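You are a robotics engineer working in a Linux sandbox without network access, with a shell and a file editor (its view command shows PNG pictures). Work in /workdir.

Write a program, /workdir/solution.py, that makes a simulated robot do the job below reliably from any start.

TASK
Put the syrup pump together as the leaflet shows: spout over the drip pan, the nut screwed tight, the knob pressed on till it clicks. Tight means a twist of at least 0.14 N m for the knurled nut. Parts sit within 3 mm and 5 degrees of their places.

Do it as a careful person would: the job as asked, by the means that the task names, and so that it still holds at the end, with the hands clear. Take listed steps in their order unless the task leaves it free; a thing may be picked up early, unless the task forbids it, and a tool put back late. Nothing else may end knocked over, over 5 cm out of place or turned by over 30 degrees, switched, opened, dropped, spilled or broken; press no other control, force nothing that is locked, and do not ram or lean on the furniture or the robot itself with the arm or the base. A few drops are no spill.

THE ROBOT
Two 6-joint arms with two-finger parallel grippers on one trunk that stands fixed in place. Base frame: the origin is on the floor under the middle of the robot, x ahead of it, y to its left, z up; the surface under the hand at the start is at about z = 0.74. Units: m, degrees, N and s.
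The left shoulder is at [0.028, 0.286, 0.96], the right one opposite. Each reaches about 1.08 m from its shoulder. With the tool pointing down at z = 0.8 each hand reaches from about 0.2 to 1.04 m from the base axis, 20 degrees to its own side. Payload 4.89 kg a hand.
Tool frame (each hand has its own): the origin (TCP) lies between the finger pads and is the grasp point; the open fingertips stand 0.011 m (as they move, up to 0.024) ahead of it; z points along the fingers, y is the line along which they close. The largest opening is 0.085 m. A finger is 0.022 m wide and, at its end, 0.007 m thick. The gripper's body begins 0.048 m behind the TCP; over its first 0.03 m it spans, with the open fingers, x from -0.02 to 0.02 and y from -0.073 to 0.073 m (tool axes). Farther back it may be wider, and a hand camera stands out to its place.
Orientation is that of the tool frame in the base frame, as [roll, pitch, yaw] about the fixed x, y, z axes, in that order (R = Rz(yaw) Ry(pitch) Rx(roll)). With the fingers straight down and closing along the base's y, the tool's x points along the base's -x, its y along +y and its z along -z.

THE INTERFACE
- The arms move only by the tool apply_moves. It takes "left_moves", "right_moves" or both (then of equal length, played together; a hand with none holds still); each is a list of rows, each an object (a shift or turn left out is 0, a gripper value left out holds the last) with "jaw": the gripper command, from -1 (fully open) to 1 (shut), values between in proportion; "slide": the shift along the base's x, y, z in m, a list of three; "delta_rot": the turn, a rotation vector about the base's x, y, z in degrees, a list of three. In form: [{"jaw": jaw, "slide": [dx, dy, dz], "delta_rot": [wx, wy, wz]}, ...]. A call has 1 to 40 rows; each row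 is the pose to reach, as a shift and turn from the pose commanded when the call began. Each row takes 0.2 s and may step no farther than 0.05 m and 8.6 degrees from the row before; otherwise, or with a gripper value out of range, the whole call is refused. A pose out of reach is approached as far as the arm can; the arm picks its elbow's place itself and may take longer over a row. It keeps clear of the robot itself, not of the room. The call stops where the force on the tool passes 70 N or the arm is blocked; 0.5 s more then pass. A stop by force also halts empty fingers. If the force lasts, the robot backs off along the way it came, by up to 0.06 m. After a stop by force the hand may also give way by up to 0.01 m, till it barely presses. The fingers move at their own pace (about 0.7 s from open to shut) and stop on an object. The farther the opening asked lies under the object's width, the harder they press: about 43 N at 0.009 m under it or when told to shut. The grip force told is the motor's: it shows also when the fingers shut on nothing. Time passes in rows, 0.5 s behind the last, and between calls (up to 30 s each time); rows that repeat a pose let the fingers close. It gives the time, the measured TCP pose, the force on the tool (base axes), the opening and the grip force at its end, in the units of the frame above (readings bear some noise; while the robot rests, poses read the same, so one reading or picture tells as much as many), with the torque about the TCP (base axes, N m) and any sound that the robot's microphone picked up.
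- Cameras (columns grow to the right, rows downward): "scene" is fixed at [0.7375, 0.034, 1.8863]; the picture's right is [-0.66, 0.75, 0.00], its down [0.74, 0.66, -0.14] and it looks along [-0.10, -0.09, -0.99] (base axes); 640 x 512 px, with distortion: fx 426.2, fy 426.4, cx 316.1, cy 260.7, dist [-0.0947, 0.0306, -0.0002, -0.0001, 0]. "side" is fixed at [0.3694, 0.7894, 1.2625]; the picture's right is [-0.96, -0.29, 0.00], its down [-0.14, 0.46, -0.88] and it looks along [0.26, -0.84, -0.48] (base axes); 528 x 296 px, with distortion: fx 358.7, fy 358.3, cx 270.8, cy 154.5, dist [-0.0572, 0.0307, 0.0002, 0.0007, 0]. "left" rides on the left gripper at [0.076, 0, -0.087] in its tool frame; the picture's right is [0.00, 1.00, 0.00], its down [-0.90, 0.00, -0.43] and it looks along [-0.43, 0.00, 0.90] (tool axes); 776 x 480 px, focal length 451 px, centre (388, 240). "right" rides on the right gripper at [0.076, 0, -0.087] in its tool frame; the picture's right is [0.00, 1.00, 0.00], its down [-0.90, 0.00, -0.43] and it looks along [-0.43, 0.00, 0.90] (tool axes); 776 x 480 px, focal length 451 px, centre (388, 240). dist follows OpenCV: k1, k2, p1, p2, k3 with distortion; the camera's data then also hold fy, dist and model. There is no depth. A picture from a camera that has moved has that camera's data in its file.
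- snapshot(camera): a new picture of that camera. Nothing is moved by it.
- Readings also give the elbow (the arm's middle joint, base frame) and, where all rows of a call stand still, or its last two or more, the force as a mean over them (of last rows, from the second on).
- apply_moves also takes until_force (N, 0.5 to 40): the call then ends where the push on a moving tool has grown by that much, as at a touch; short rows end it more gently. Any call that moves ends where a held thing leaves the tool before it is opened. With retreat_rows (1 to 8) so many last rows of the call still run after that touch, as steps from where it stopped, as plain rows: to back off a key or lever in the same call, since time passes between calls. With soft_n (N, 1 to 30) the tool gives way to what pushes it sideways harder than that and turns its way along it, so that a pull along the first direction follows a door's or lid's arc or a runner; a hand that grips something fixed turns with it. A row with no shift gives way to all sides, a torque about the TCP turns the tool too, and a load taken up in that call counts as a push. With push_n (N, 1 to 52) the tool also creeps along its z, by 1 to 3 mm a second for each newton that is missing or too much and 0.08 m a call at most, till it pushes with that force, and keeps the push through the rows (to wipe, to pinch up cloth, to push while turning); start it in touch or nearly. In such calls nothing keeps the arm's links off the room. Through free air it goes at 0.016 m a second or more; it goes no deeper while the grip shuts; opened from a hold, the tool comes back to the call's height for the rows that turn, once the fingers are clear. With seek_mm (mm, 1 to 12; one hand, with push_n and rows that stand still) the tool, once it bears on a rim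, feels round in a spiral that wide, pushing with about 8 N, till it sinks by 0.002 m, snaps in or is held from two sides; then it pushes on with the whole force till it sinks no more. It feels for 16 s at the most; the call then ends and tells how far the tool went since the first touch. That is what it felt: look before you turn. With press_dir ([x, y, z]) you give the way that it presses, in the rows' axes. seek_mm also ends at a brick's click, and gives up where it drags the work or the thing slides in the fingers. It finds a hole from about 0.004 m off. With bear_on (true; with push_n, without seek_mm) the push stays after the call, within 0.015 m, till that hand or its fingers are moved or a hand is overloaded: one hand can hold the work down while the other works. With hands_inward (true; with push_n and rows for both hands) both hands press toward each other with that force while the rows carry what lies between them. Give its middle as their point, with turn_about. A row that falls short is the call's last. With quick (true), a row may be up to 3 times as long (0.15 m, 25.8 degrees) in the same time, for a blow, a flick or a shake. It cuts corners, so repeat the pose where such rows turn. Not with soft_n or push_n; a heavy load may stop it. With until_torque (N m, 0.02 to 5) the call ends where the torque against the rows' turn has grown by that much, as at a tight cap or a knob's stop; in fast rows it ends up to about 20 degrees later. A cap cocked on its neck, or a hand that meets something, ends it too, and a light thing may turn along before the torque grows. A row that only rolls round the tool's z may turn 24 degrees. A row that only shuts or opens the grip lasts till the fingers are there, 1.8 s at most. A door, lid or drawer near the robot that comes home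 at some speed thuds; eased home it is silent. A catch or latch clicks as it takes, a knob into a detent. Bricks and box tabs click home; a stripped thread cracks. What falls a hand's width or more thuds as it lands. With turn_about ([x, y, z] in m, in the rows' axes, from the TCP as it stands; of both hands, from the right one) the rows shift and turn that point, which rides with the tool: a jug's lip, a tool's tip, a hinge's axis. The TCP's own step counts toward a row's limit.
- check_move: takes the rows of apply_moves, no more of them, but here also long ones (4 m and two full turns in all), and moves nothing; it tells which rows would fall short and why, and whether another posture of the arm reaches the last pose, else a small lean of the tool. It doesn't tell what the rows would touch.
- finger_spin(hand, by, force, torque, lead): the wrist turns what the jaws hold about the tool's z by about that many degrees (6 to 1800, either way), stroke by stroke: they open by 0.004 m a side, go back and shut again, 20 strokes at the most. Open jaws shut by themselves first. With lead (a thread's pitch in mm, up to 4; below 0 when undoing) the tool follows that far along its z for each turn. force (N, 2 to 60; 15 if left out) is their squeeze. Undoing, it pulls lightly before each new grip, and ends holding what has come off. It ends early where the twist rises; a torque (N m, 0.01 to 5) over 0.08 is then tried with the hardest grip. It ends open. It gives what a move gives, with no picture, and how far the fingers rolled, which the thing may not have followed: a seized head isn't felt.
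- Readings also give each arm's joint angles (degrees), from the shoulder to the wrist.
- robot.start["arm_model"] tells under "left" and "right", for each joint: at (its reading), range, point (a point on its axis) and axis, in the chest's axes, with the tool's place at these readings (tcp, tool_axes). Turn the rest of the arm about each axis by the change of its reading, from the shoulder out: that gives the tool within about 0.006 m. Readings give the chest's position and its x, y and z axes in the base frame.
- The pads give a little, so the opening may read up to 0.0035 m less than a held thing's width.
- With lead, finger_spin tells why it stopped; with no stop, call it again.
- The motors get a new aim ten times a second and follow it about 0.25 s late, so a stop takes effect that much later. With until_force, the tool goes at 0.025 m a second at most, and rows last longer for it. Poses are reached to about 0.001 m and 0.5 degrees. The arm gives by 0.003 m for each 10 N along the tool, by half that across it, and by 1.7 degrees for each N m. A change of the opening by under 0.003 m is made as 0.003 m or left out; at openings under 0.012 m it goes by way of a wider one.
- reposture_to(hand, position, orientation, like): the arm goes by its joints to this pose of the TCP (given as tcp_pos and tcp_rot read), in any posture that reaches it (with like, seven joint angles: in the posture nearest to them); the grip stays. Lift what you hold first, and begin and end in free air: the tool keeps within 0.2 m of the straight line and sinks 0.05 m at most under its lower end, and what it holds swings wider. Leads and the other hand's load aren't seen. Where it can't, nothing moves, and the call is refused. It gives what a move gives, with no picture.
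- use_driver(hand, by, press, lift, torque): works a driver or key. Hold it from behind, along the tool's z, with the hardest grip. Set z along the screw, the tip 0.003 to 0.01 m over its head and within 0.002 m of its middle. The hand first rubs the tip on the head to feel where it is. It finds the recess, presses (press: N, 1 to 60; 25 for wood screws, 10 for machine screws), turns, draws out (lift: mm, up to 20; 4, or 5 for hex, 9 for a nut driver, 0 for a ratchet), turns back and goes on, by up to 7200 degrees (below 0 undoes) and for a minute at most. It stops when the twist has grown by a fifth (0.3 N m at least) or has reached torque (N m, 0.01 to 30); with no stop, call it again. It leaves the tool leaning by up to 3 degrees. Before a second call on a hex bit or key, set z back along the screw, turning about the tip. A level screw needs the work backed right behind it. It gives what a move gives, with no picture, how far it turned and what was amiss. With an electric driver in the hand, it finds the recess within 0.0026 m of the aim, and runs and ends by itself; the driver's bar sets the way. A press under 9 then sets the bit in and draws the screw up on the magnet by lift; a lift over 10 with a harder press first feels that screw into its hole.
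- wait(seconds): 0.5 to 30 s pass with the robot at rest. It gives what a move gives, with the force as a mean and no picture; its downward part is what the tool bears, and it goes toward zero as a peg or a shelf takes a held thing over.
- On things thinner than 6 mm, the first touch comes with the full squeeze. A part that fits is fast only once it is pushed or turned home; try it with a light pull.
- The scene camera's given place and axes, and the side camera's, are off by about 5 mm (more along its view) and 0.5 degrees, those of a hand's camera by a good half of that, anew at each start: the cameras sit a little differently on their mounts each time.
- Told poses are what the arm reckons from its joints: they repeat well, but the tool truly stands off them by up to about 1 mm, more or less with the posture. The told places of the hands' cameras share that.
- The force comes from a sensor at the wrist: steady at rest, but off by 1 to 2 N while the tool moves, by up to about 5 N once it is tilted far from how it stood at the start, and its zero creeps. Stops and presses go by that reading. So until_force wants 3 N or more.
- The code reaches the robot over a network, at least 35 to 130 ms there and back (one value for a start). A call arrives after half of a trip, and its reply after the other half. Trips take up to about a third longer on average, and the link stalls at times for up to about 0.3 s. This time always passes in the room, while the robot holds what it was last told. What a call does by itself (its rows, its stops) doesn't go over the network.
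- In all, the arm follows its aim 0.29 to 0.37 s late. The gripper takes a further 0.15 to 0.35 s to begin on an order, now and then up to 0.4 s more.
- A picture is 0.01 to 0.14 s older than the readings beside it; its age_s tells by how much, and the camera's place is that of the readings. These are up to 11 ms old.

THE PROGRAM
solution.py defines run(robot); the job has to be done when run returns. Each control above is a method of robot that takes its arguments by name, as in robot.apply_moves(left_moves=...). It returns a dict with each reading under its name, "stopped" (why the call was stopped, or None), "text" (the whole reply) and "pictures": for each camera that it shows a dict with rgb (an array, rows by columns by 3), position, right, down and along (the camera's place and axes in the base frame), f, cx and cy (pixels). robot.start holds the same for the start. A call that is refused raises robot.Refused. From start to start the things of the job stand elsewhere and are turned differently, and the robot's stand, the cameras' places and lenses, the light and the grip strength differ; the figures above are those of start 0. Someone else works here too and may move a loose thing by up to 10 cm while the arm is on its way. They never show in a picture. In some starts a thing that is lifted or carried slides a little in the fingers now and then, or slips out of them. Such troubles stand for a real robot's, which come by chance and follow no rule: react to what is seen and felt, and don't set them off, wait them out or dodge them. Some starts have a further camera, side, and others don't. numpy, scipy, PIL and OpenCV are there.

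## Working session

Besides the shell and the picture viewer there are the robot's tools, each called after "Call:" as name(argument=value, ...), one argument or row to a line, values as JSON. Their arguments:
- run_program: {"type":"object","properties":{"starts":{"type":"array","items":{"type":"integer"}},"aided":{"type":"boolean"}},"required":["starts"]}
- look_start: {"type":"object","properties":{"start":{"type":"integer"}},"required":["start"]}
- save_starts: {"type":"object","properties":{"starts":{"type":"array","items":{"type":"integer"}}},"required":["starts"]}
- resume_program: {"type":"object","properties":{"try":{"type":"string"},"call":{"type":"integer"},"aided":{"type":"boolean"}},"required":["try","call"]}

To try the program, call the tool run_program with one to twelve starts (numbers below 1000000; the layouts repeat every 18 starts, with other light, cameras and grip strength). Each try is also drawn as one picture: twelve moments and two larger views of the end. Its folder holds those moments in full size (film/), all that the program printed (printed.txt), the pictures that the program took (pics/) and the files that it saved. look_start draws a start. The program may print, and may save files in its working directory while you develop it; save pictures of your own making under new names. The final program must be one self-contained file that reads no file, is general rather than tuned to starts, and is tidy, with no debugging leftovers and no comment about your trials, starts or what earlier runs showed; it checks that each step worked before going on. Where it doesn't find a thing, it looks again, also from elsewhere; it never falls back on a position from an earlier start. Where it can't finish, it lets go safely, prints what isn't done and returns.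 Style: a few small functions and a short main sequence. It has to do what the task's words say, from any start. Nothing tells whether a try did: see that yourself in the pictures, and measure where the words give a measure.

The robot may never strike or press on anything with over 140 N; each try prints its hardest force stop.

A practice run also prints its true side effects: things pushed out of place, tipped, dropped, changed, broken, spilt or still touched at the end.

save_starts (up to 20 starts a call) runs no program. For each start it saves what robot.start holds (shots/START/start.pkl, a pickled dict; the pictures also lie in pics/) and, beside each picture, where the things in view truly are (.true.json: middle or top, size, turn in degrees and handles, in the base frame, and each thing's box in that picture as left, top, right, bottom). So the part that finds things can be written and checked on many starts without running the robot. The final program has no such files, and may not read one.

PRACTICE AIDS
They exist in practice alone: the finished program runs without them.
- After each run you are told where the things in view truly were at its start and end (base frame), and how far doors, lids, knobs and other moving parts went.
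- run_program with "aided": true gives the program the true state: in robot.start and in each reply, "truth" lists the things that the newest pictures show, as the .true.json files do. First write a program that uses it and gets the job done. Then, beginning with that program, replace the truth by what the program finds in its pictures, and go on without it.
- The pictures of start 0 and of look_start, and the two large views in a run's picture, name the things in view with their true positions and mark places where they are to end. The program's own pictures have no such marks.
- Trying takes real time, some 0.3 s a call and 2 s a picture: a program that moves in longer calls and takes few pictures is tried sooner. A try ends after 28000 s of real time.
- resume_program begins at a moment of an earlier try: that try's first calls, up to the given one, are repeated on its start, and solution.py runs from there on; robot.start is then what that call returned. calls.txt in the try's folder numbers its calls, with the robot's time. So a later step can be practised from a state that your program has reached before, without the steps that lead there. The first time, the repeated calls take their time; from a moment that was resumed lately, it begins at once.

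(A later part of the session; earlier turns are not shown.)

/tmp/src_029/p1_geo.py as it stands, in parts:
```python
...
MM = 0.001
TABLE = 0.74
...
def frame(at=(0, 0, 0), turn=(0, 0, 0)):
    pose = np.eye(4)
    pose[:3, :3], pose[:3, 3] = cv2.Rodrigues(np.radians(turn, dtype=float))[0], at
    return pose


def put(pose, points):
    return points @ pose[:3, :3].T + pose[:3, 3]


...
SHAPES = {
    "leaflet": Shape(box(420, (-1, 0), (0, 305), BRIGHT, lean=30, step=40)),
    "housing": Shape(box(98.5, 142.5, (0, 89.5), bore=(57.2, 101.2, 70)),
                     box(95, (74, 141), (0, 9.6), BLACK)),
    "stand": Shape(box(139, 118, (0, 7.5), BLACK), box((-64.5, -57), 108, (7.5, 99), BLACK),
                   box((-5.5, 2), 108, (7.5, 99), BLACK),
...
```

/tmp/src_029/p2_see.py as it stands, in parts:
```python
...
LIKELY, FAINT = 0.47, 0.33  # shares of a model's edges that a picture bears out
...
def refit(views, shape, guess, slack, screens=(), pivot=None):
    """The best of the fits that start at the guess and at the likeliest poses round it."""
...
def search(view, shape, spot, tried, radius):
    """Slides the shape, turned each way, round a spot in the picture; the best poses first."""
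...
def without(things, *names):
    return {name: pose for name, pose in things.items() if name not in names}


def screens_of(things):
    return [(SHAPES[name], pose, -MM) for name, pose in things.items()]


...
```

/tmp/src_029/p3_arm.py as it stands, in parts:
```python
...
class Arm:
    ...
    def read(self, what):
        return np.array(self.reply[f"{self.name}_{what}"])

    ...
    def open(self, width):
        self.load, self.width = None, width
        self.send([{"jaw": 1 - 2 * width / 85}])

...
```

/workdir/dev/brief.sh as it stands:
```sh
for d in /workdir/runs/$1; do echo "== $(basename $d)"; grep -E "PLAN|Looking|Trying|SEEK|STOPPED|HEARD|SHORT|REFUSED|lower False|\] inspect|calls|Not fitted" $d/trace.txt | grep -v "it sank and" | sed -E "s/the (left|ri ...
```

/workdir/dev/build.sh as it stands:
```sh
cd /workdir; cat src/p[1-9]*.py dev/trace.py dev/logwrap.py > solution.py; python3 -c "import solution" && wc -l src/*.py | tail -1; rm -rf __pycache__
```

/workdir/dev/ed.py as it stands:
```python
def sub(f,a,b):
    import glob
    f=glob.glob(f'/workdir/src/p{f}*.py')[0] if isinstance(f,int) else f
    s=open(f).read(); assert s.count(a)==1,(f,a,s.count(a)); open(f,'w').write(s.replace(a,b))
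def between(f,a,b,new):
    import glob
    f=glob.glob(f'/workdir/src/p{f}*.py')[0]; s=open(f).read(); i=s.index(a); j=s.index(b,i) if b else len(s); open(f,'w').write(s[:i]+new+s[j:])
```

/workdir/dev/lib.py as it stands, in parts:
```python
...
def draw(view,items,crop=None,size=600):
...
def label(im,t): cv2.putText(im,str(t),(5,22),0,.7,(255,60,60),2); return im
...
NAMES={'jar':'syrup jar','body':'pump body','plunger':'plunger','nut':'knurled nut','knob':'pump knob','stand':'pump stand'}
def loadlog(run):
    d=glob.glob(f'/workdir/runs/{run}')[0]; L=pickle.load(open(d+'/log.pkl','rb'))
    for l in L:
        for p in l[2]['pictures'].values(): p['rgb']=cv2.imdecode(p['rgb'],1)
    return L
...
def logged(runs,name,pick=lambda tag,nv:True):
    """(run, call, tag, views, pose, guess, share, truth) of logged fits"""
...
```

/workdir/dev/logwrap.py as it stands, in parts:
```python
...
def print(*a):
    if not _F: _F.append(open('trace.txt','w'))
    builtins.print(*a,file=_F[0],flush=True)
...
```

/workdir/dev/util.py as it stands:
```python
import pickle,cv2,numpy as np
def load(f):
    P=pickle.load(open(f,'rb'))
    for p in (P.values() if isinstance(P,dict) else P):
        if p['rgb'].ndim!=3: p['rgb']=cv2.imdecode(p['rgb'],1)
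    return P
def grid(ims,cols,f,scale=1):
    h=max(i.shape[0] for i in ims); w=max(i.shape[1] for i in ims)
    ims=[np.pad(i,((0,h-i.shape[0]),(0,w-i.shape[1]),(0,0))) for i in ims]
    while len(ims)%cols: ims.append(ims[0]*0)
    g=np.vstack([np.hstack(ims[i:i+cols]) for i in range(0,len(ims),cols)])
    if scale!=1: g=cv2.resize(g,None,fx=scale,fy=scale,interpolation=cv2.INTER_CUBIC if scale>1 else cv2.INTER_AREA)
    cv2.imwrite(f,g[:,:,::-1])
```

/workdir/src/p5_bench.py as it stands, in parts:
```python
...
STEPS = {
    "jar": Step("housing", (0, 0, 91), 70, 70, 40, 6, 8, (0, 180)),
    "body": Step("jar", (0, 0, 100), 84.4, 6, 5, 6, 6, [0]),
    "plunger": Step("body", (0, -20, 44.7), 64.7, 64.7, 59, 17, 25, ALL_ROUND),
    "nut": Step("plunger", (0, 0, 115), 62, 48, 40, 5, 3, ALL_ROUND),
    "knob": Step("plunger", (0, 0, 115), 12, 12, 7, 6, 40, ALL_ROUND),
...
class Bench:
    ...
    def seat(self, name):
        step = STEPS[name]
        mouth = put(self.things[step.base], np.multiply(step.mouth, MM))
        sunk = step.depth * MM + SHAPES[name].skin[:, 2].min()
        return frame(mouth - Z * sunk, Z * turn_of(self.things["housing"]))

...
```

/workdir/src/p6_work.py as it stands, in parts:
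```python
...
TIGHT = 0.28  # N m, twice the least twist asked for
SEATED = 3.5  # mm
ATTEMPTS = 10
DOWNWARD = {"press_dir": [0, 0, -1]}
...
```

```bash
cd /workdir; sh dev/brief.sh '030_*' | grep -v -E "PLAN .* seat [0-9]\.|HEARD: snap|inspect .* -> -?[01]\.[0-9]$"; echo; grep -h "\] inspect" runs/030_*/trace.txt | awk '{print $4,$6}' | sort | awk '{a[$1]=a[$1]" "$2} END{for(k in a)print k,a[k]}'
```

```text
== 030_start102
[89 201s] PLAN body ASIDE 3.9 left 27 [  0. -20. -30.] lean 26 26
[296 595s] inspect ('nut',) -> 9.3
calls 397 pictures 68 clock 815.6 cpu 214
== 030_start103
[210 454s] inspect ('plunger',) -> -2.0
[269 554s] inspect ('nut',) -> 8.6
calls 368 pictures 63 clock 783.5 cpu 199
== 030_start104
[273 549s] inspect ('nut',) -> 8.8
calls 373 pictures 63 clock 765.7 cpu 197
== 030_start105
[36 107s] PLAN body ASIDE 0.2 right 27 [  0. -20.  25.] lean 37 49
Trying again: the fingers missed the jar
[163 insert body] STOPPED:  4 (right hand): the held thing left the tool; the commanded pose is now the measured one
Looking whether it fell into its seat: the body left the fingers
[172 394s] inspect ('body',) -> inf
[197 insert body] STOPPED:  5 (right hand): the held thing left the tool; the commanded pose is now the measured one
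[197 insert body] HEARD: thud
Looking whether it fell into its seat: the body left the fingers
[204 470s] inspect ('body',) -> inf
[246 lower ] SEEK [': [-0.0014, -0.0004, -0.0071]']
[261 578s] inspect ('body',) -> 2.1
[355 insert nut] STOPPED:  8 (right hand): the held thing left the tool; the commanded pose is now the measured one
[355 insert nut] HEARD: thud
Looking whether it fell into its seat: the nut left the fingers
[362 778s] inspect ('nut',) -> inf
[426 889s] inspect ('nut',) -> 11.1
calls 524 pictures 103 clock 1098.7 cpu 296
== 030_start106
Trying again: the jar has been moved
[122 insert body] STOPPED:  11 (right hand): the held thing left the tool; the commanded pose is now the measured one
[122 insert body] HEARD: thud
Looking whether it fell into its seat: the body left the fingers
[129 297s] inspect ('body',) -> 7.4
[327 687s] inspect ('nut',) -> 7.8
calls 433 pictures 81 clock 922.6 cpu 359
== 030_start107
Trying again: the jar has been moved
[283 565s] inspect ('nut',) -> 9.7
calls 379 pictures 69 clock 782.9 cpu 241
== 030_start108
[145 312s] inspect ('body',) -> 2.8
[272 556s] inspect ('nut',) -> 9.2
calls 370 pictures 63 clock 775.9 cpu 203
== 030_start109
[163 insert body] STOPPED:  5 (right hand): the held thing left the tool; the commanded pose is now the measured one
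Looking whether it fell into its seat: the body left the fingers
[170 531s] inspect ('body',) -> inf
[259 insert plunger] STOPPED:  11 (right hand): the held thing left the tool; the commanded pose is now the measured one
[259 insert plunger] HEARD: thud
Looking whether it fell into its seat: the plunger left the fingers
[268 738s] inspect ('plunger',) -> inf
[388 941s] inspect ('nut',) -> 9.8
calls 486 pictures 97 clock 1145.9 cpu 693
== 030_start110
[110 insert body] STOPPED:  12 (left hand): the held thing left the tool; the commanded pose is now the measured one
[110 insert body] HEARD: thud
Looking whether it fell into its seat: the body left the fingers
[120 286s] inspect ('body',) -> inf
[128 315s] PLAN body ASIDE 9.0 right 27 [  8. -25. -57.] lean 30 29
[139 ] STOPPED:  11 (right hand): the held thing left the tool; the commanded pose is now the measured one
Trying again: the body left the fingers
[300 insert nut] STOPPED:  17 (right hand): the held thing left the tool; the commanded pose is now the measured one
[300 insert nut] HEARD: thud
Looking whether it fell into its seat: the nut left the fingers
[307 688s] inspect ('nut',) -> inf
[338 insert nut] STOPPED:  5 (right hand): the held thing left the tool; the commanded pose is now the measured one
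[338 insert nut] HEARD: thud
Looking whether it fell into its seat: the nut left the fingers
[345 766s] inspect ('nut',) -> inf
[406 876s] inspect ('nut',) -> 8.8
calls 506 pictures 94 clock 1088.5 cpu 285
== 030_start111
[269 534s] inspect ('nut',) -> 10.1
calls 374 pictures 64 clock 761.2 cpu 204
== 030_start112
Trying again: the jar has been moved
[293 616s] inspect ('nut',) -> 10.0
calls 390 pictures 69 clock 838.4 cpu 209
== 030_start113
[40 ] STOPPED:  10 (left hand): the held thing left the tool; the commanded pose is now the measured one
Trying again: the jar left the fingers
[265 insert nut] STOPPED:  5 (left hand): the held thing left the tool; the commanded pose is now the measured one
Looking whether it fell into its seat: the nut left the fingers
[272 578s] inspect ('nut',) -> inf
[280 598s] PLAN nut ASIDE 7.8 left 37 [ 4.  6. -3.] lean 45 45
[291 ] STOPPED:  14 (left hand): the held thing left the tool; the commanded pose is now the measured one
Trying again: the nut left the fingers
[318 insert nut] STOPPED:  20 (left hand): the held thing left the tool; the commanded pose is now the measured one
[318 insert nut] HEARD: thud
Looking whether it fell into its seat: the nut left the fingers
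[327 699s] inspect ('nut',) -> inf
[337 724s] PLAN nut ASIDE 7.2 left 37 [ 2. -1.  0.] lean 30 60
[412 863s] inspect ('nut',) -> 9.4
[448 982s] inspect ('nut',) -> 2.7
calls 518 pictures 97 clock 1104.6 cpu 270

('jar',)  -0.1 -0.3 -0.6 0.3 0.5 0.6 0.6 0.7 0.7 0.9 0.9 1.0
('plunger',)  -0.7 -0.7 -0.8 -0.8 -0.9 -1.0 -1.0 -1.8 -2.0 0.0 0.1 1.1 inf
('body',)  -0.1 -0.4 -1.6 0.6 0.8 0.9 1.2 1.3 1.5 1.5 2.1 2.8 7.4 inf inf inf inf
('nut',)  -0.4 0.2 0.2 0.2 0.4 0.6 0.7 0.8 0.9 1.5 1.5 10.0 10.1 11.1 2.7 7.8 8.6 8.8 8.8 9.2 9.3 9.4 9.7 9.8 inf inf inf inf inf
('knob',)  -0.2 -0.2 -0.3 -0.6 -0.7 -0.8 -1.1 -1.3 -1.4 -1.6 -1.7 0.5
```

```bash
cd /workdir; for p in jar body plunger nut knob; do echo $p; grep -h -E "(inspect|sight) [0-9.]+ sh .* $p \[" runs/030_*/trace.txt | python3 -c "
import sys,re
o={'inspect':[],'sight':[]}
for l in sys.stdin:
    m=re.search(r'(inspect|sight) ([\d.]+) sh ([\d.]+).*ERR \[(.*?)\]',l)
    if m:
        e=list(map(float,m[4].split()))
        if abs(e[0])<8 and abs(e[1])<8: o[m[1]].append(e[2])
for k,v in o.items(): print(' ',k,' '.join(f'{x:.1f}' for x in sorted(v)))
"; done; grep -E "inspect|sight" runs/030_start113/trace.txt | tail -14 | cut -c1-170;  grep -E "inspect|sight" runs/030_start108/trace.txt | head -10 | cut -c1-170
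```

```text
jar
  inspect -1.5 -1.2 -0.9 -0.7 -0.7 -0.6 -0.6 -0.4 -0.3 -0.2 -0.2 -0.2 -0.1 0.2 0.2 0.4 0.4 0.5 0.5 0.5 0.5 0.8 1.1 1.3 1.5
  sight -1.4 -1.3 -1.1 -0.4 -0.3 -0.3 -0.0 0.1 0.2 0.3 0.6 0.8
body
  inspect -1.2 -1.1 -0.9 -0.6 -0.3 -0.2 -0.1 0.1 0.2 0.3 0.3 0.3 0.4 0.7 0.9 1.1 1.3 1.6 1.6 1.6 2.2 2.2 2.7 3.0
  sight -1.2 -0.8 0.1 0.2 0.2 0.3 0.5 0.8 1.1 1.5 2.2 2.5
plunger
  inspect -1.7 -1.6 -1.2 -1.0 -1.0 -0.9 -0.9 -0.9 -0.9 -0.8 -0.7 -0.7 -0.7 -0.6 -0.5 -0.5 -0.4 -0.3 -0.3 -0.3 -0.3 -0.2 -0.2 -0.2 -0.2 -0.2 -0.2 -0.2 -0.1 -0.1 0.0 0.1 0.2 0.3 0.3 0.4 0.4 0.4 0.5 0.7 0.7 0.7 0.8 0.8 0.9 1.0 1.2 1.3
  sight -1.5 -1.5 -1.1 -1.0 -0.9 -0.8 -0.6 -0.6 -0.5 -0.5 -0.5 -0.4 -0.4 -0.3 -0.3 -0.3 -0.3 -0.3 -0.2 -0.2 -0.1 -0.1 -0.1 0.0 0.1 0.2 0.2 0.3 0.3
nut
  inspect -2.3 -1.1 -0.9 -0.8 -0.4 -0.3 -0.2 -0.2 -0.1 -0.0 0.5 0.6 0.7 0.7 0.8 1.0 1.2 1.3 1.3 1.5 1.5 2.3 2.7 2.9
  sight 
knob
  inspect -2.4 -2.2 -2.0 -1.8 -1.7 -1.6 -0.9 -0.7 -0.5 -0.5 0.0 0.4
  sight 
[307 658s]   sight 7.1 sh 0.72 moved 0.7mm 0.0d plunger [790.6 -19.5 897.1] yaw 89.8 tilt 0.2 ERR [ 0.6  0.5 -0.9] yaw -157.0 tilt 0
[327 699s]   inspect -0.6 sh 0.27 moved 4.2mm 0.0d nut [787.9 -17.  903. ] yaw 89.8 tilt 0.0 ERR [ 187.9 -309.   105. ] yaw -148.0 tilt 0
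[327 699s] inspect ('nut',) -> inf
[367 795s]   sight 2.1 sh 0.54 moved 0.1mm 0.0d plunger [790.6 -19.5 896.9] yaw 89.8 tilt 0.2 ERR [ 0.6  0.5 -1.1] yaw -157.0 tilt 0
[412 863s]   inspect 7.8 sh 0.74 moved 0.8mm 0.1d nut [790.3 -19.4 910.9] yaw 89.8 tilt 0.1 ERR [-0.7  0.6 -0.1] yaw 100.0 tilt 0
[412 863s]   inspect 3.5 sh 0.63 moved 0.2mm 0.0d plunger [790.6 -19.3 897. ] yaw 89.7 tilt 0.2 ERR [-0.4  0.7 -1. ] yaw -157.0 tilt 0
[412 863s] inspect ('nut',) -> 9.4
[448 982s]   inspect 7.4 sh 0.76 moved 3.8mm 0.0d nut [790.6 -21.9 904.7] yaw 89.8 tilt 0.0 ERR [ 0.6 -1.9  2.7] yaw 98.0 tilt 0
[448 982s]   inspect 4.3 sh 0.72 moved 2.1mm 0.0d plunger [791.  -21.4 897.5] yaw 89.7 tilt 0.2 ERR [ 1.  -1.4 -0.5] yaw -158.0 tilt 0
[448 982s] inspect ('nut',) -> 2.7
[463 1017s]   sight 4.7 sh 0.71 moved 2.1mm 0.0d plunger [789.9 -19.6 897.7] yaw 89.7 tilt 0.2 ERR [-0.1  0.4 -0.3] yaw -158.0 tilt 0
[516 1097s]   inspect 8.0 sh 0.68 moved 1.5mm 0.1d knob [789.3 -20.3 955.4] yaw 89.8 tilt 0.1 ERR [-0.7 -0.3 -1.6] yaw -132.0 tilt 0
[516 1097s]   inspect 2.1 sh 0.61 moved 0.3mm 0.0d plunger [789.9 -19.9 897.7] yaw 89.7 tilt 0.2 ERR [-0.1  0.1  0.7] yaw -158.0 tilt 0
[516 1097s] inspect ('knob',) -> -1.3
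[34 108s]   sight 13.8 sh 0.64 moved 1.4mm 0.2d housing [585.2 -19.4 784.1] yaw 89.6 tilt 0.0
[81 178s]   inspect 10.4 sh 0.70 moved 0.4mm 0.2d jar [619.9 -19.9 810.2] yaw 89.4 tilt 0.1 ERR [-0.1  0.1  0.2] yaw -90.0 tilt 0
[81 178s]   inspect 12.3 sh 0.70 moved 1.2mm 0.0d housing [585.8 -19.6 783.1] yaw 89.6 tilt 0.0
[81 178s] inspect ('jar',) -> 0.9
[96 238s]   sight -0.7 sh 0.09 moved 0.4mm 0.1d jar [619.9 -19.5 810.2] yaw 89.5 tilt 0.1 ERR [-0.1  0.5  0.2] yaw -90.0 tilt 0
[145 312s]   inspect 7.6 sh 0.68 moved 3.4mm 0.4d body [591.6 -19.1 844. ] yaw 89.2 tilt 0.1 ERR [1.6 0.9 3. ] yaw -91.0 tilt 0
[145 312s]   inspect 4.7 sh 0.72 moved 1.3mm 0.3d jar [621.2 -20.1 810.4] yaw 89.1 tilt 0.1 ERR [ 1.2 -0.1  0.4] yaw -91.0 tilt 0
[145 312s] inspect ('body',) -> 2.8
[161 371s]   sight 9.2 sh 0.69 moved 1.1mm 0.6d body [591.2 -19.8 843.5] yaw 88.6 tilt 0.0 ERR [1.2 0.2 2.5] yaw -91.0 tilt 0
[213 451s]   inspect 6.0 sh 0.70 moved 2.1mm 0.3d plunger [640.6 -20.6 898. ] yaw 89.6 tilt 0.3 ERR [0.6 0.4 0. ] yaw 91.0 tilt 1
```

```bash
cd /workdir; cat dev/ov.py; for r in 025 028 030; do echo $r; for p in housing jar body plunger; do echo -n " $p: "; grep -h -E "\]   sight .* $p \[" runs/${r}_*/trace.txt | sed -E 's/.* sh ([0-9.]+) .*/\1/' | sort -n | tr '\n' ' '; echo; done; done; OMP_NUM_THREADS=1 python3 dev/ov.py 030_start108 96 145
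```

```text
"""overlay of logged fits: ov.py RUN call [call...]"""
exec(open('/workdir/dev/lib.py').read())
ims=[]; run=None
for a in sys.argv[1:]:
    if '_' in a: run=a; L=loadlog(a); F=pickle.load(open(f'/workdir/runs/{a}/fits.pkl','rb')); continue
    c=int(a); v=View(list(L[c][2]['pictures'].values())[0]); items=[]
    for (n,calls),sc,sh,T,poses,g in F:
        if c in calls: v.pose=poses[calls.index(c)]; items.append((SHAPES[n],T))
    ims.append(label(draw(v,items,None,776),f'{run[4:]} {c} {L[c][3]}'))
grid(ims,2,'/workdir/pics/a.png')
025
 housing: 0.58 0.59 0.59 0.61 0.62 0.62 0.62 0.63 0.64 0.65 0.66 0.68 
 jar: 0.00 0.27 0.60 0.63 0.63 0.66 0.69 0.71 0.74 0.74 0.76 0.77 0.77 0.79 0.79 0.80 
 body: 0.00 0.40 0.58 0.59 0.59 0.60 0.61 0.62 0.63 0.64 0.64 0.70 
 plunger: 0.58 0.58 0.61 0.63 0.63 0.65 0.66 0.67 0.69 0.69 0.69 0.70 0.71 0.72 0.72 0.72 0.72 0.72 0.73 0.73 0.76 0.77 0.77 0.77 
028
 housing: 0.52 0.58 0.58 0.62 0.62 0.64 0.64 0.65 0.65 0.66 0.67 0.67 
 jar: 0.00 0.00 0.00 0.01 0.36 0.48 0.57 0.67 0.72 0.73 0.74 0.76 
 body: 0.00 0.00 0.00 0.00 0.00 0.00 0.00 0.00 0.00 0.00 0.00 0.00 0.00 0.38 0.52 0.61 
 plunger: 0.43 0.47 0.47 0.51 0.57 0.59 0.61 0.62 0.62 0.62 0.63 0.66 0.69 0.70 0.71 0.72 0.72 0.74 0.75 0.76 
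030
 housing: 0.61 0.62 0.63 0.64 0.64 0.64 0.65 0.66 0.66 0.66 0.66 0.67 0.68 0.68 0.69 0.69 0.69 
 jar: 0.00 0.00 0.00 0.09 0.20 0.51 0.52 0.52 0.63 0.68 0.69 0.69 0.69 0.70 0.75 0.76 0.80 
 body: 0.00 0.50 0.53 0.55 0.57 0.61 0.62 0.62 0.62 0.63 0.68 0.69 0.71 
 plunger: 0.54 0.56 0.63 0.63 0.63 0.66 0.66 0.67 0.69 0.69 0.69 0.69 0.70 0.70 0.70 0.70 0.71 0.72 0.72 0.73 0.73 0.74 0.74 0.75 0.75 0.75 0.75 0.76 0.79 
```

```bash
cd /workdir; cat > dev/t_seat.py <<'E'
exec(open('/workdir/dev/lib.py').read())
name=sys.argv[1]; ims=[]
for run,c,tag,V,T,g,sh,tr in logged(['025_*','027_*','028_*','030_*'],name,lambda tag,nv:tag=='inspect '+name):
    if not tr: continue
    e=(put(T,SHAPES[name].middle)-tr['centre'])*1000
    if norm(e)<8 and abs(e[2])>2.05:
        print(run,c,e.round(1),sh)
        T0=frame(-e*MM)@T
        ims+=[label(draw(v,[(SHAPES[name],T),(SHAPES[name],T0)],15,480),f'{run[:3]}{run[-3:]} {e[2]:.1f}') for v in V]
grid(ims[:12],4,'/workdir/pics/a.png')
E
OMP_NUM_THREADS=1 python3 dev/t_seat.py body
```

```text
025_start56 150 [-0.6 -3.4  3.1] 0.6731657227555343
025_start60 180 [ 3.3 -0.9  2.5] 0.6644592024675533
025_start71 142 [3.5 0.9 2.2] 0.7240853291990167
028_start72 546 [ 1.4 -1.5  3. ] 0.6845175160636645
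028_start88 235 [ 1.7 -2.3  2.8] 0.6876338763359412
030_start108 145 [1.6 0.9 3. ] 0.6829045838266669
030_start112 165 [ 0.6 -1.8  2.7] 0.7328990882200791
```

View /workdir/pics/a.png

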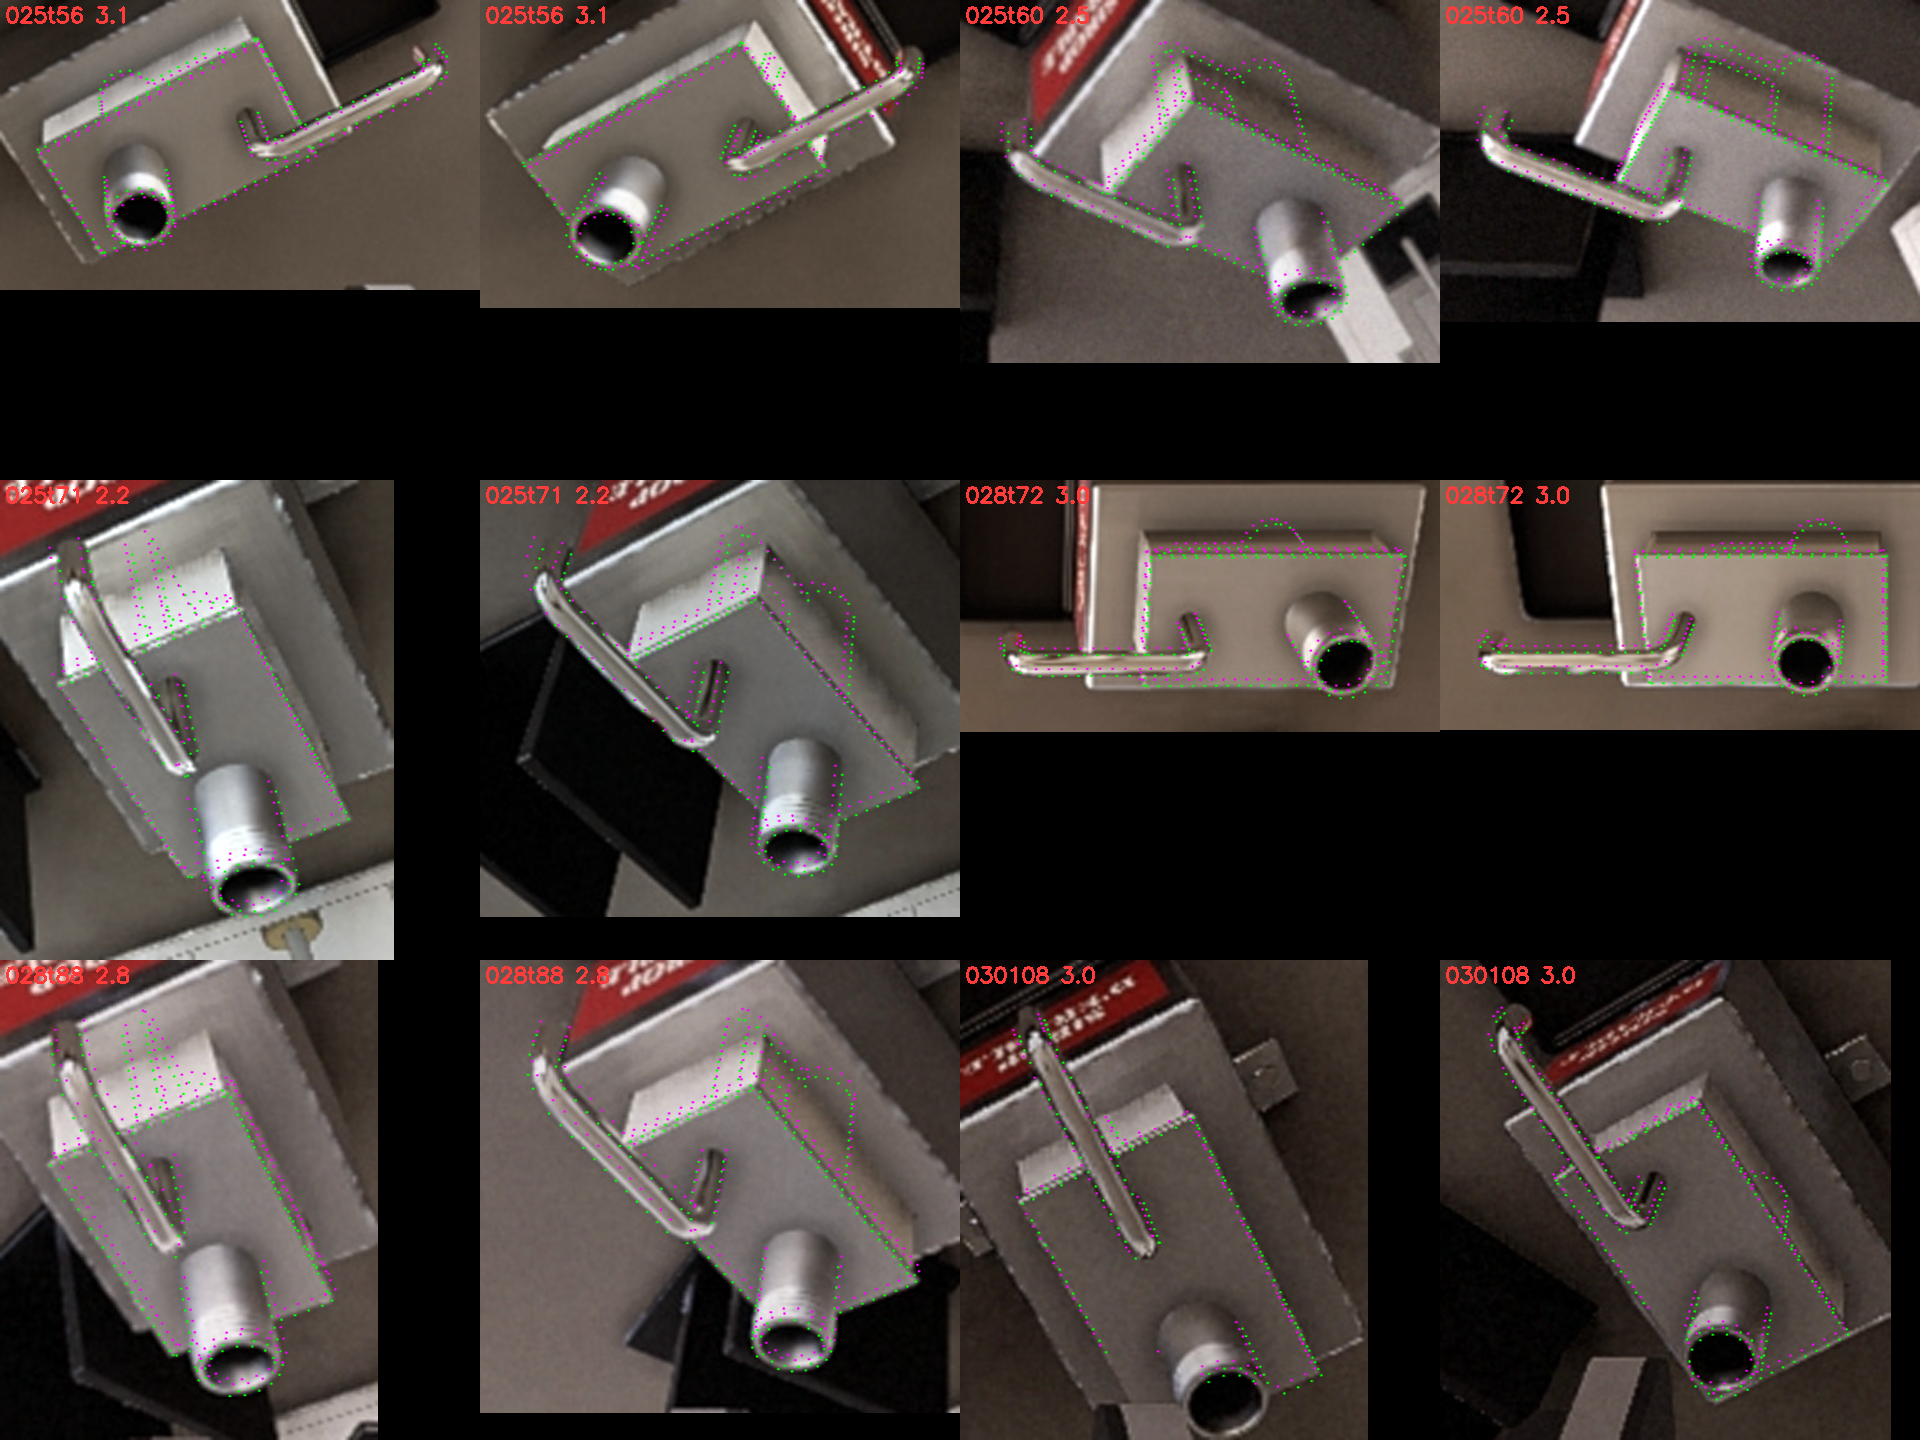

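```bash
cd /workdir; cat > dev/t_seat.py <<'E'
exec(open('/workdir/dev/lib.py').read())
ZT={'housing':.74,'jar':.76,'body':.86}
def job(r):
    o=[]; F=pickle.load(open(f'runs/{r}/fits.pkl','rb'))
    for name in STEPS:
        for run,c,tag,V,T,g,sh,tr in logged([r],name,lambda tag,nv:tag=='inspect '+name):
            if not tr or sh<LIKELY: continue
            e=(put(T,SHAPES[name].middle)-tr['centre'])*1000
            if norm(e)>8: continue
            th={}
            for (n,calls),sc,s,P,poses,_ in F:
                if calls[-1]<=c and s>FAINT and n in ['housing',*list(STEPS)[:list(STEPS).index(name)]]: th[n]=P
            th[name]=T; H=th['housing'].copy(); H[2,3]=TABLE
            m=refit(V,SHAPES['housing'],H,(3,3,3,.02,.02,1),screens_of(without(th,'housing')))
            o.append((name,run,c,e[2],(m.pose-H)[2,3]*1000,m.share,m.score))
    return o
runs=[os.path.basename(d) for r in sys.argv[1:] for d in sorted(glob.glob('/workdir/runs/'+r))]
R=sum(Pool(2).map(job,runs,1),[]); pickle.dump(R,open('/tmp/seat.pkl','wb'))
for name in STEPS:
    E=np.array([r[3:] for r in R if r[0]==name]); d=E[:,0]-E[:,1]
    print(name,len(E),'abs %.1f+-%.1f [%.1f %.1f]'%(E[:,0].mean(),E[:,0].std(),E[:,0].min(),E[:,0].max()),'rel %.1f+-%.1f [%.1f %.1f]'%(d.mean(),d.std(),d.min(),d.max()),'share min %.2f'%E[:,2].min())
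E
time OMP_NUM_THREADS=1 OPENBLAS_NUM_THREADS=1 python3 dev/t_seat.py '025_*' '028_*' '030_*'
```

```text
jar 36 abs 0.4+-0.9 [-1.2 3.1] rel 1.6+-0.8 [-0.8 3.4] share min 0.58
body 36 abs 0.9+-1.3 [-1.4 3.1] rel 1.8+-1.3 [-0.4 4.5] share min 0.60
plunger 36 abs -0.2+-0.8 [-2.1 1.6] rel 0.6+-1.2 [-2.2 2.4] share min 0.59
nut 66 abs 0.7+-1.0 [-2.3 2.9] rel 1.7+-1.4 [-1.5 4.2] share min 0.62
knob 31 abs -1.0+-0.9 [-2.4 1.4] rel -0.2+-1.3 [-3.4 2.8] share min 0.63
real	2m2.890s
user	3m57.438s
sys	0m0.865s
```

```bash
cd /workdir; cat > dev/t_seat2.py <<'E'
exec(open('/workdir/dev/lib.py').read())
O=[]
for run in sorted(sum([glob.glob('runs/'+r) for r in ('025_*','028_*','030_*')],[])):
    L=pickle.load(open(run+'/log.pkl','rb')); F=pickle.load(open(run+'/fits.pkl','rb'))
    for (n,calls),sc,sh,T,poses,g in F:
        tr={t['name']:t for t in L[calls[-1]][2].get('truth') or []}.get(NAMES.get(n))
        if tr and L[calls[-1]][3]=='inspect '+n and sh>LIKELY:
            c=put(T,SHAPES[n].middle); e=(c-tr['centre'])*1000
            if norm(e)<8:
                C=poses[0]; h,=L[calls[-1]][2]['pictures']
                O.append((n,run[5:8]+run[-3:],h[0],round(np.degrees(np.arccos(-C[2,2]))/5)*5,round(put(inv(C),c)[2]*1000),e,e@C[:3,:3]))
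for n in STEPS:
    for lean in (0,20,35):
        z=[o[5][2] for o in O if o[0]==n and o[3]==lean]
        if z: print(n,lean,len(z),'%.1f+-%.1f'%(np.mean(z),np.std(z)),np.round([min(z),max(z)],1))
for r in ('025t56','025t60','025t71','028t72','030108','030112','030113'):
    for o in O:
        if o[1]==r: print(*o[:5],o[6].round(1))
E
OMP_NUM_THREADS=1 python3 dev/t_seat2.py; python3 - <<'E'
import glob,re
o={}
for f in sorted(glob.glob('/workdir/runs/0[23][058]_*/trace.txt')):
    L=open(f).read().split('\n'); part=None
    for i,l in enumerate(L):
        m=re.search(r'PLAN (\w+) seat',l)
        if m: part=m[1]
        if 'lower True' in l:
            m=[re.search(r'-> (-?[\d.]+) side',x) for x in L[i+1:i+4] if 'press' in x]
            if m: o.setdefault(part,[]).append(round(float(m[0][1])-3,1))
for k,v in o.items(): print(k,sorted(v))
E
```

```text
jar 025t56 r 25 450 [-0.7 -0.1 -0.9]
body 025t56 r 25 483 [-1.2 -1.5 -4.2]
plunger 025t56 r 25 430 [-0.7 -2.  -0. ]
nut 025t56 r 45 370 [-0.6 -1.4  0.1]
nut 025t56 r 25 388 [-0.4 -0.8 -1.1]
knob 025t56 r 45 342 [ 0.  -1.8  0.7]
jar 025t60 l 45 433 [ 0.8  2.3 -2.1]
body 025t60 l 45 469 [2.4 3.5 0. ]
plunger 025t60 r 45 414 [-0.6 -0.7 -0.3]
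nut 025t60 r 45 368 [-0.1  0.1 -0.4]
nut 025t60 r 45 372 [-0.4  0.8 -0.4]
knob 025t60 r 45 338 [ 0.1 -0.2 -0. ]
jar 025t71 l 25 449 [ 0.9 -2.1  0. ]
body 025t71 r 45 466 [2.5 3.4 0.3]
plunger 025t71 r 45 411 [ 1.7  1.9 -0.5]
nut 025t71 r 25 375 [ 0.8  2.4 -1.5]
nut 025t71 l 45 374 [ 1.2 -1.1 -0.8]
knob 025t71 r 45 335 [ 0.8  0.8 -1.2]
jar 028t72 l 25 448 [-1.   2.2 -1.4]
body 028t72 l 25 485 [ 1.4  2.7 -2.1]
plunger 028t72 r 60 396 [-1.1  0.7 -0.9]
nut 028t72 l 25 380 [-0.9  1.5  1. ]
nut 028t72 l 25 385 [-0.8  1.1 -1. ]
jar 030108 l 25 446 [ 0.1 -0.  -0.3]
body 030108 r 25 485 [ 1.5  2.1 -2.3]
plunger 030108 r 25 430 [0.4 0.6 0.2]
nut 030108 l 25 376 [-0.2  0.2 -0.6]
nut 030108 l 25 384 [ 0.  -0.4 -0.9]
knob 030108 r 25 345 [ 0.7 -0.7  0.2]
jar 030112 l 25 452 [-1.3  2.5 -0.5]
body 030112 l 45 472 [-0.4  3.2 -0.5]
plunger 030112 r 45 414 [-0.7  0.7 -0.3]
nut 030112 r 45 368 [-1.3  0.3 -1.5]
nut 030112 l 45 377 [-0.8  2.6 -0.7]
knob 030112 r 45 341 [-0.5 -0.1 -0.1]
jar 030113 l 25 449 [-0.4 -0.5 -0. ]
body 030113 l 45 466 [ 0.9 -0.  -0.6]
plunger 030113 r 45 419 [-0.6  0.4  0.2]
nut 030113 l 45 367 [ 0.6 -0.6 -0.4]
nut 030113 r 25 389 [-1.9  0.8 -2.6]
knob 030113 l 45 341 [-0.8 -1.2  1. ]Traceback (most recent call last):
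  File "<stdin>", line 10, in <module>
TypeError: 'NoneType' object is not subscriptable
```

```bash
cd /workdir; python3 - <<'E'
import glob,re
o={}
for f in sorted(glob.glob('/workdir/runs/0[23][058]_*/trace.txt')):
    L=open(f).read().split('\n'); part=None
    for i,l in enumerate(L):
        m=re.search(r'PLAN (\w+) seat',l)
        if m: part=m[1]
        if 'lower True' in l:
            m=[y for x in L[i+1:i+4] if 'press' in x for y in [re.search(r'-> (-?[\d.]+) side',x)] if y]
            s=[y for x in L[i+1:i+9] for y in [re.search(r'\) -> (-?[\d.]+)$',x)] if y]
            if m and s: o.setdefault(part,[]).append((round(float(m[0][1])-3,1),float(s[0][1])))
for k,v in o.items(): print(k,' '.join(f'{a}/{b}' for a,b in sorted(v)))
E
```

```text
jar -1.7/0.5 -1.6/0.2 -1.5/1.2 -1.3/0.5 -1.1/0.6 -1.1/0.7 -1.0/-1.2 -1.0/-0.1 -1.0/0.6 -0.9/-0.6 -0.9/0.1 -0.8/-0.4 -0.8/0.5 -0.8/0.6 -0.7/0.3 -0.7/0.9 -0.6/-0.1 -0.5/-0.3 -0.5/0.7 -0.4/0.9 -0.4/1.0 -0.3/1.4 -0.2/0.5 0.0/1.0 0.2/1.8 0.3/1.1 0.4/2.1 0.7/2.2 0.8/1.4 0.8/1.9 0.8/2.3 1.0/1.5 1.0/1.5 1.4/0.8 2.9/1.1 5.0/-0.2
body -2.7/0.2 -1.8/-1.2 -1.5/-1.0 -1.5/-0.1 -1.2/-1.8 -1.0/0.8 -0.8/0.4 -0.8/0.6 -0.8/1.0 -0.7/1.3 -0.7/3.0 -0.6/1.5 -0.4/1.1 -0.3/-0.1 -0.3/0.6 -0.3/0.7 -0.1/0.9 -0.1/1.2 -0.1/1.5 -0.1/2.1 0.1/-1.6 0.1/0.5 0.2/-1.5 0.2/0.4 0.2/2.8 0.3/0.8 0.4/2.5 0.5/1.3 0.7/0.8 0.7/1.3 0.7/1.9 1.0/-0.4 1.0/0.4 1.1/0.4 1.5/-0.4 2.5/2.1
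plunger -4.2/-1.0 -4.2/-0.7 -3.6/1.1 -3.3/-0.3 -3.2/-1.1 -3.1/8.1 -3.0/-0.3 -3.0/-0.2 -2.9/-0.8 -2.7/-2.0 -2.5/-1.8 -2.3/-0.8 -2.1/-1.4 -2.0/0.2 -1.7/-1.8 -1.7/-1.1 -1.7/-1.0 -1.6/-1.0 -0.9/-1.1 -0.8/-1.9 -0.8/-1.7 -0.8/-0.7 -0.6/-2.0 -0.6/-1.4 -0.5/-0.8 -0.4/-0.8 -0.4/0.1 -0.2/-0.8 0.0/-0.9 0.1/0.1 0.2/-0.7 0.2/0.0 0.5/-0.9 0.6/-0.5 1.0/-0.1 1.4/0.9
nut 7.8/8.3 7.9/10.1 8.0/10.1 8.1/9.5 8.5/8.9 8.6/9.8 8.7/8.7 8.7/9.8 8.8/7.8 8.9/8.8 9.0/11.1 9.2/7.0 9.2/9.4 10.5/8.5 10.6/9.6 10.8/9.7 10.9/9.6 10.9/9.8 11.0/10.3 11.1/9.2 11.2/10.1 11.3/8.6 11.4/9.0 11.4/9.9 11.6/8.8 11.6/9.1 11.6/9.3 11.7/10.0 11.9/9.3 11.9/9.5 12.0/9.9 12.2/9.9 16.5/9.6
knob -1.1/-0.4 -0.9/-0.2 -0.2/-2.4 0.0/0.4 0.5/-0.5 0.5/-0.4 0.6/-1.2 0.6/-0.9 0.7/-0.5 0.7/-0.1 0.7/1.1 0.7/1.3 0.9/-1.7 0.9/-1.3 0.9/-0.2 1.0/-1.4 1.1/-1.2 1.1/-0.2 1.2/-0.7 1.3/-1.6 1.3/-0.8 1.3/0.5 1.4/-0.2 1.5/-0.3 1.6/-1.1 1.8/-0.6 1.8/-0.5 2.0/-1.0 2.0/0.3 2.1/-0.4 3.2/0.5
```

```bash
cd /workdir; python3 - <<'E'
exec(open('dev/ed.py').read())
sub(6,"SEATED = 3.5  # mm\n","SEATED = 4.5  # mm over its seat that a fitted part may seem to stand, the cameras' error included\n")
E
sh dev/build.sh
```

```text
 1326 total
```

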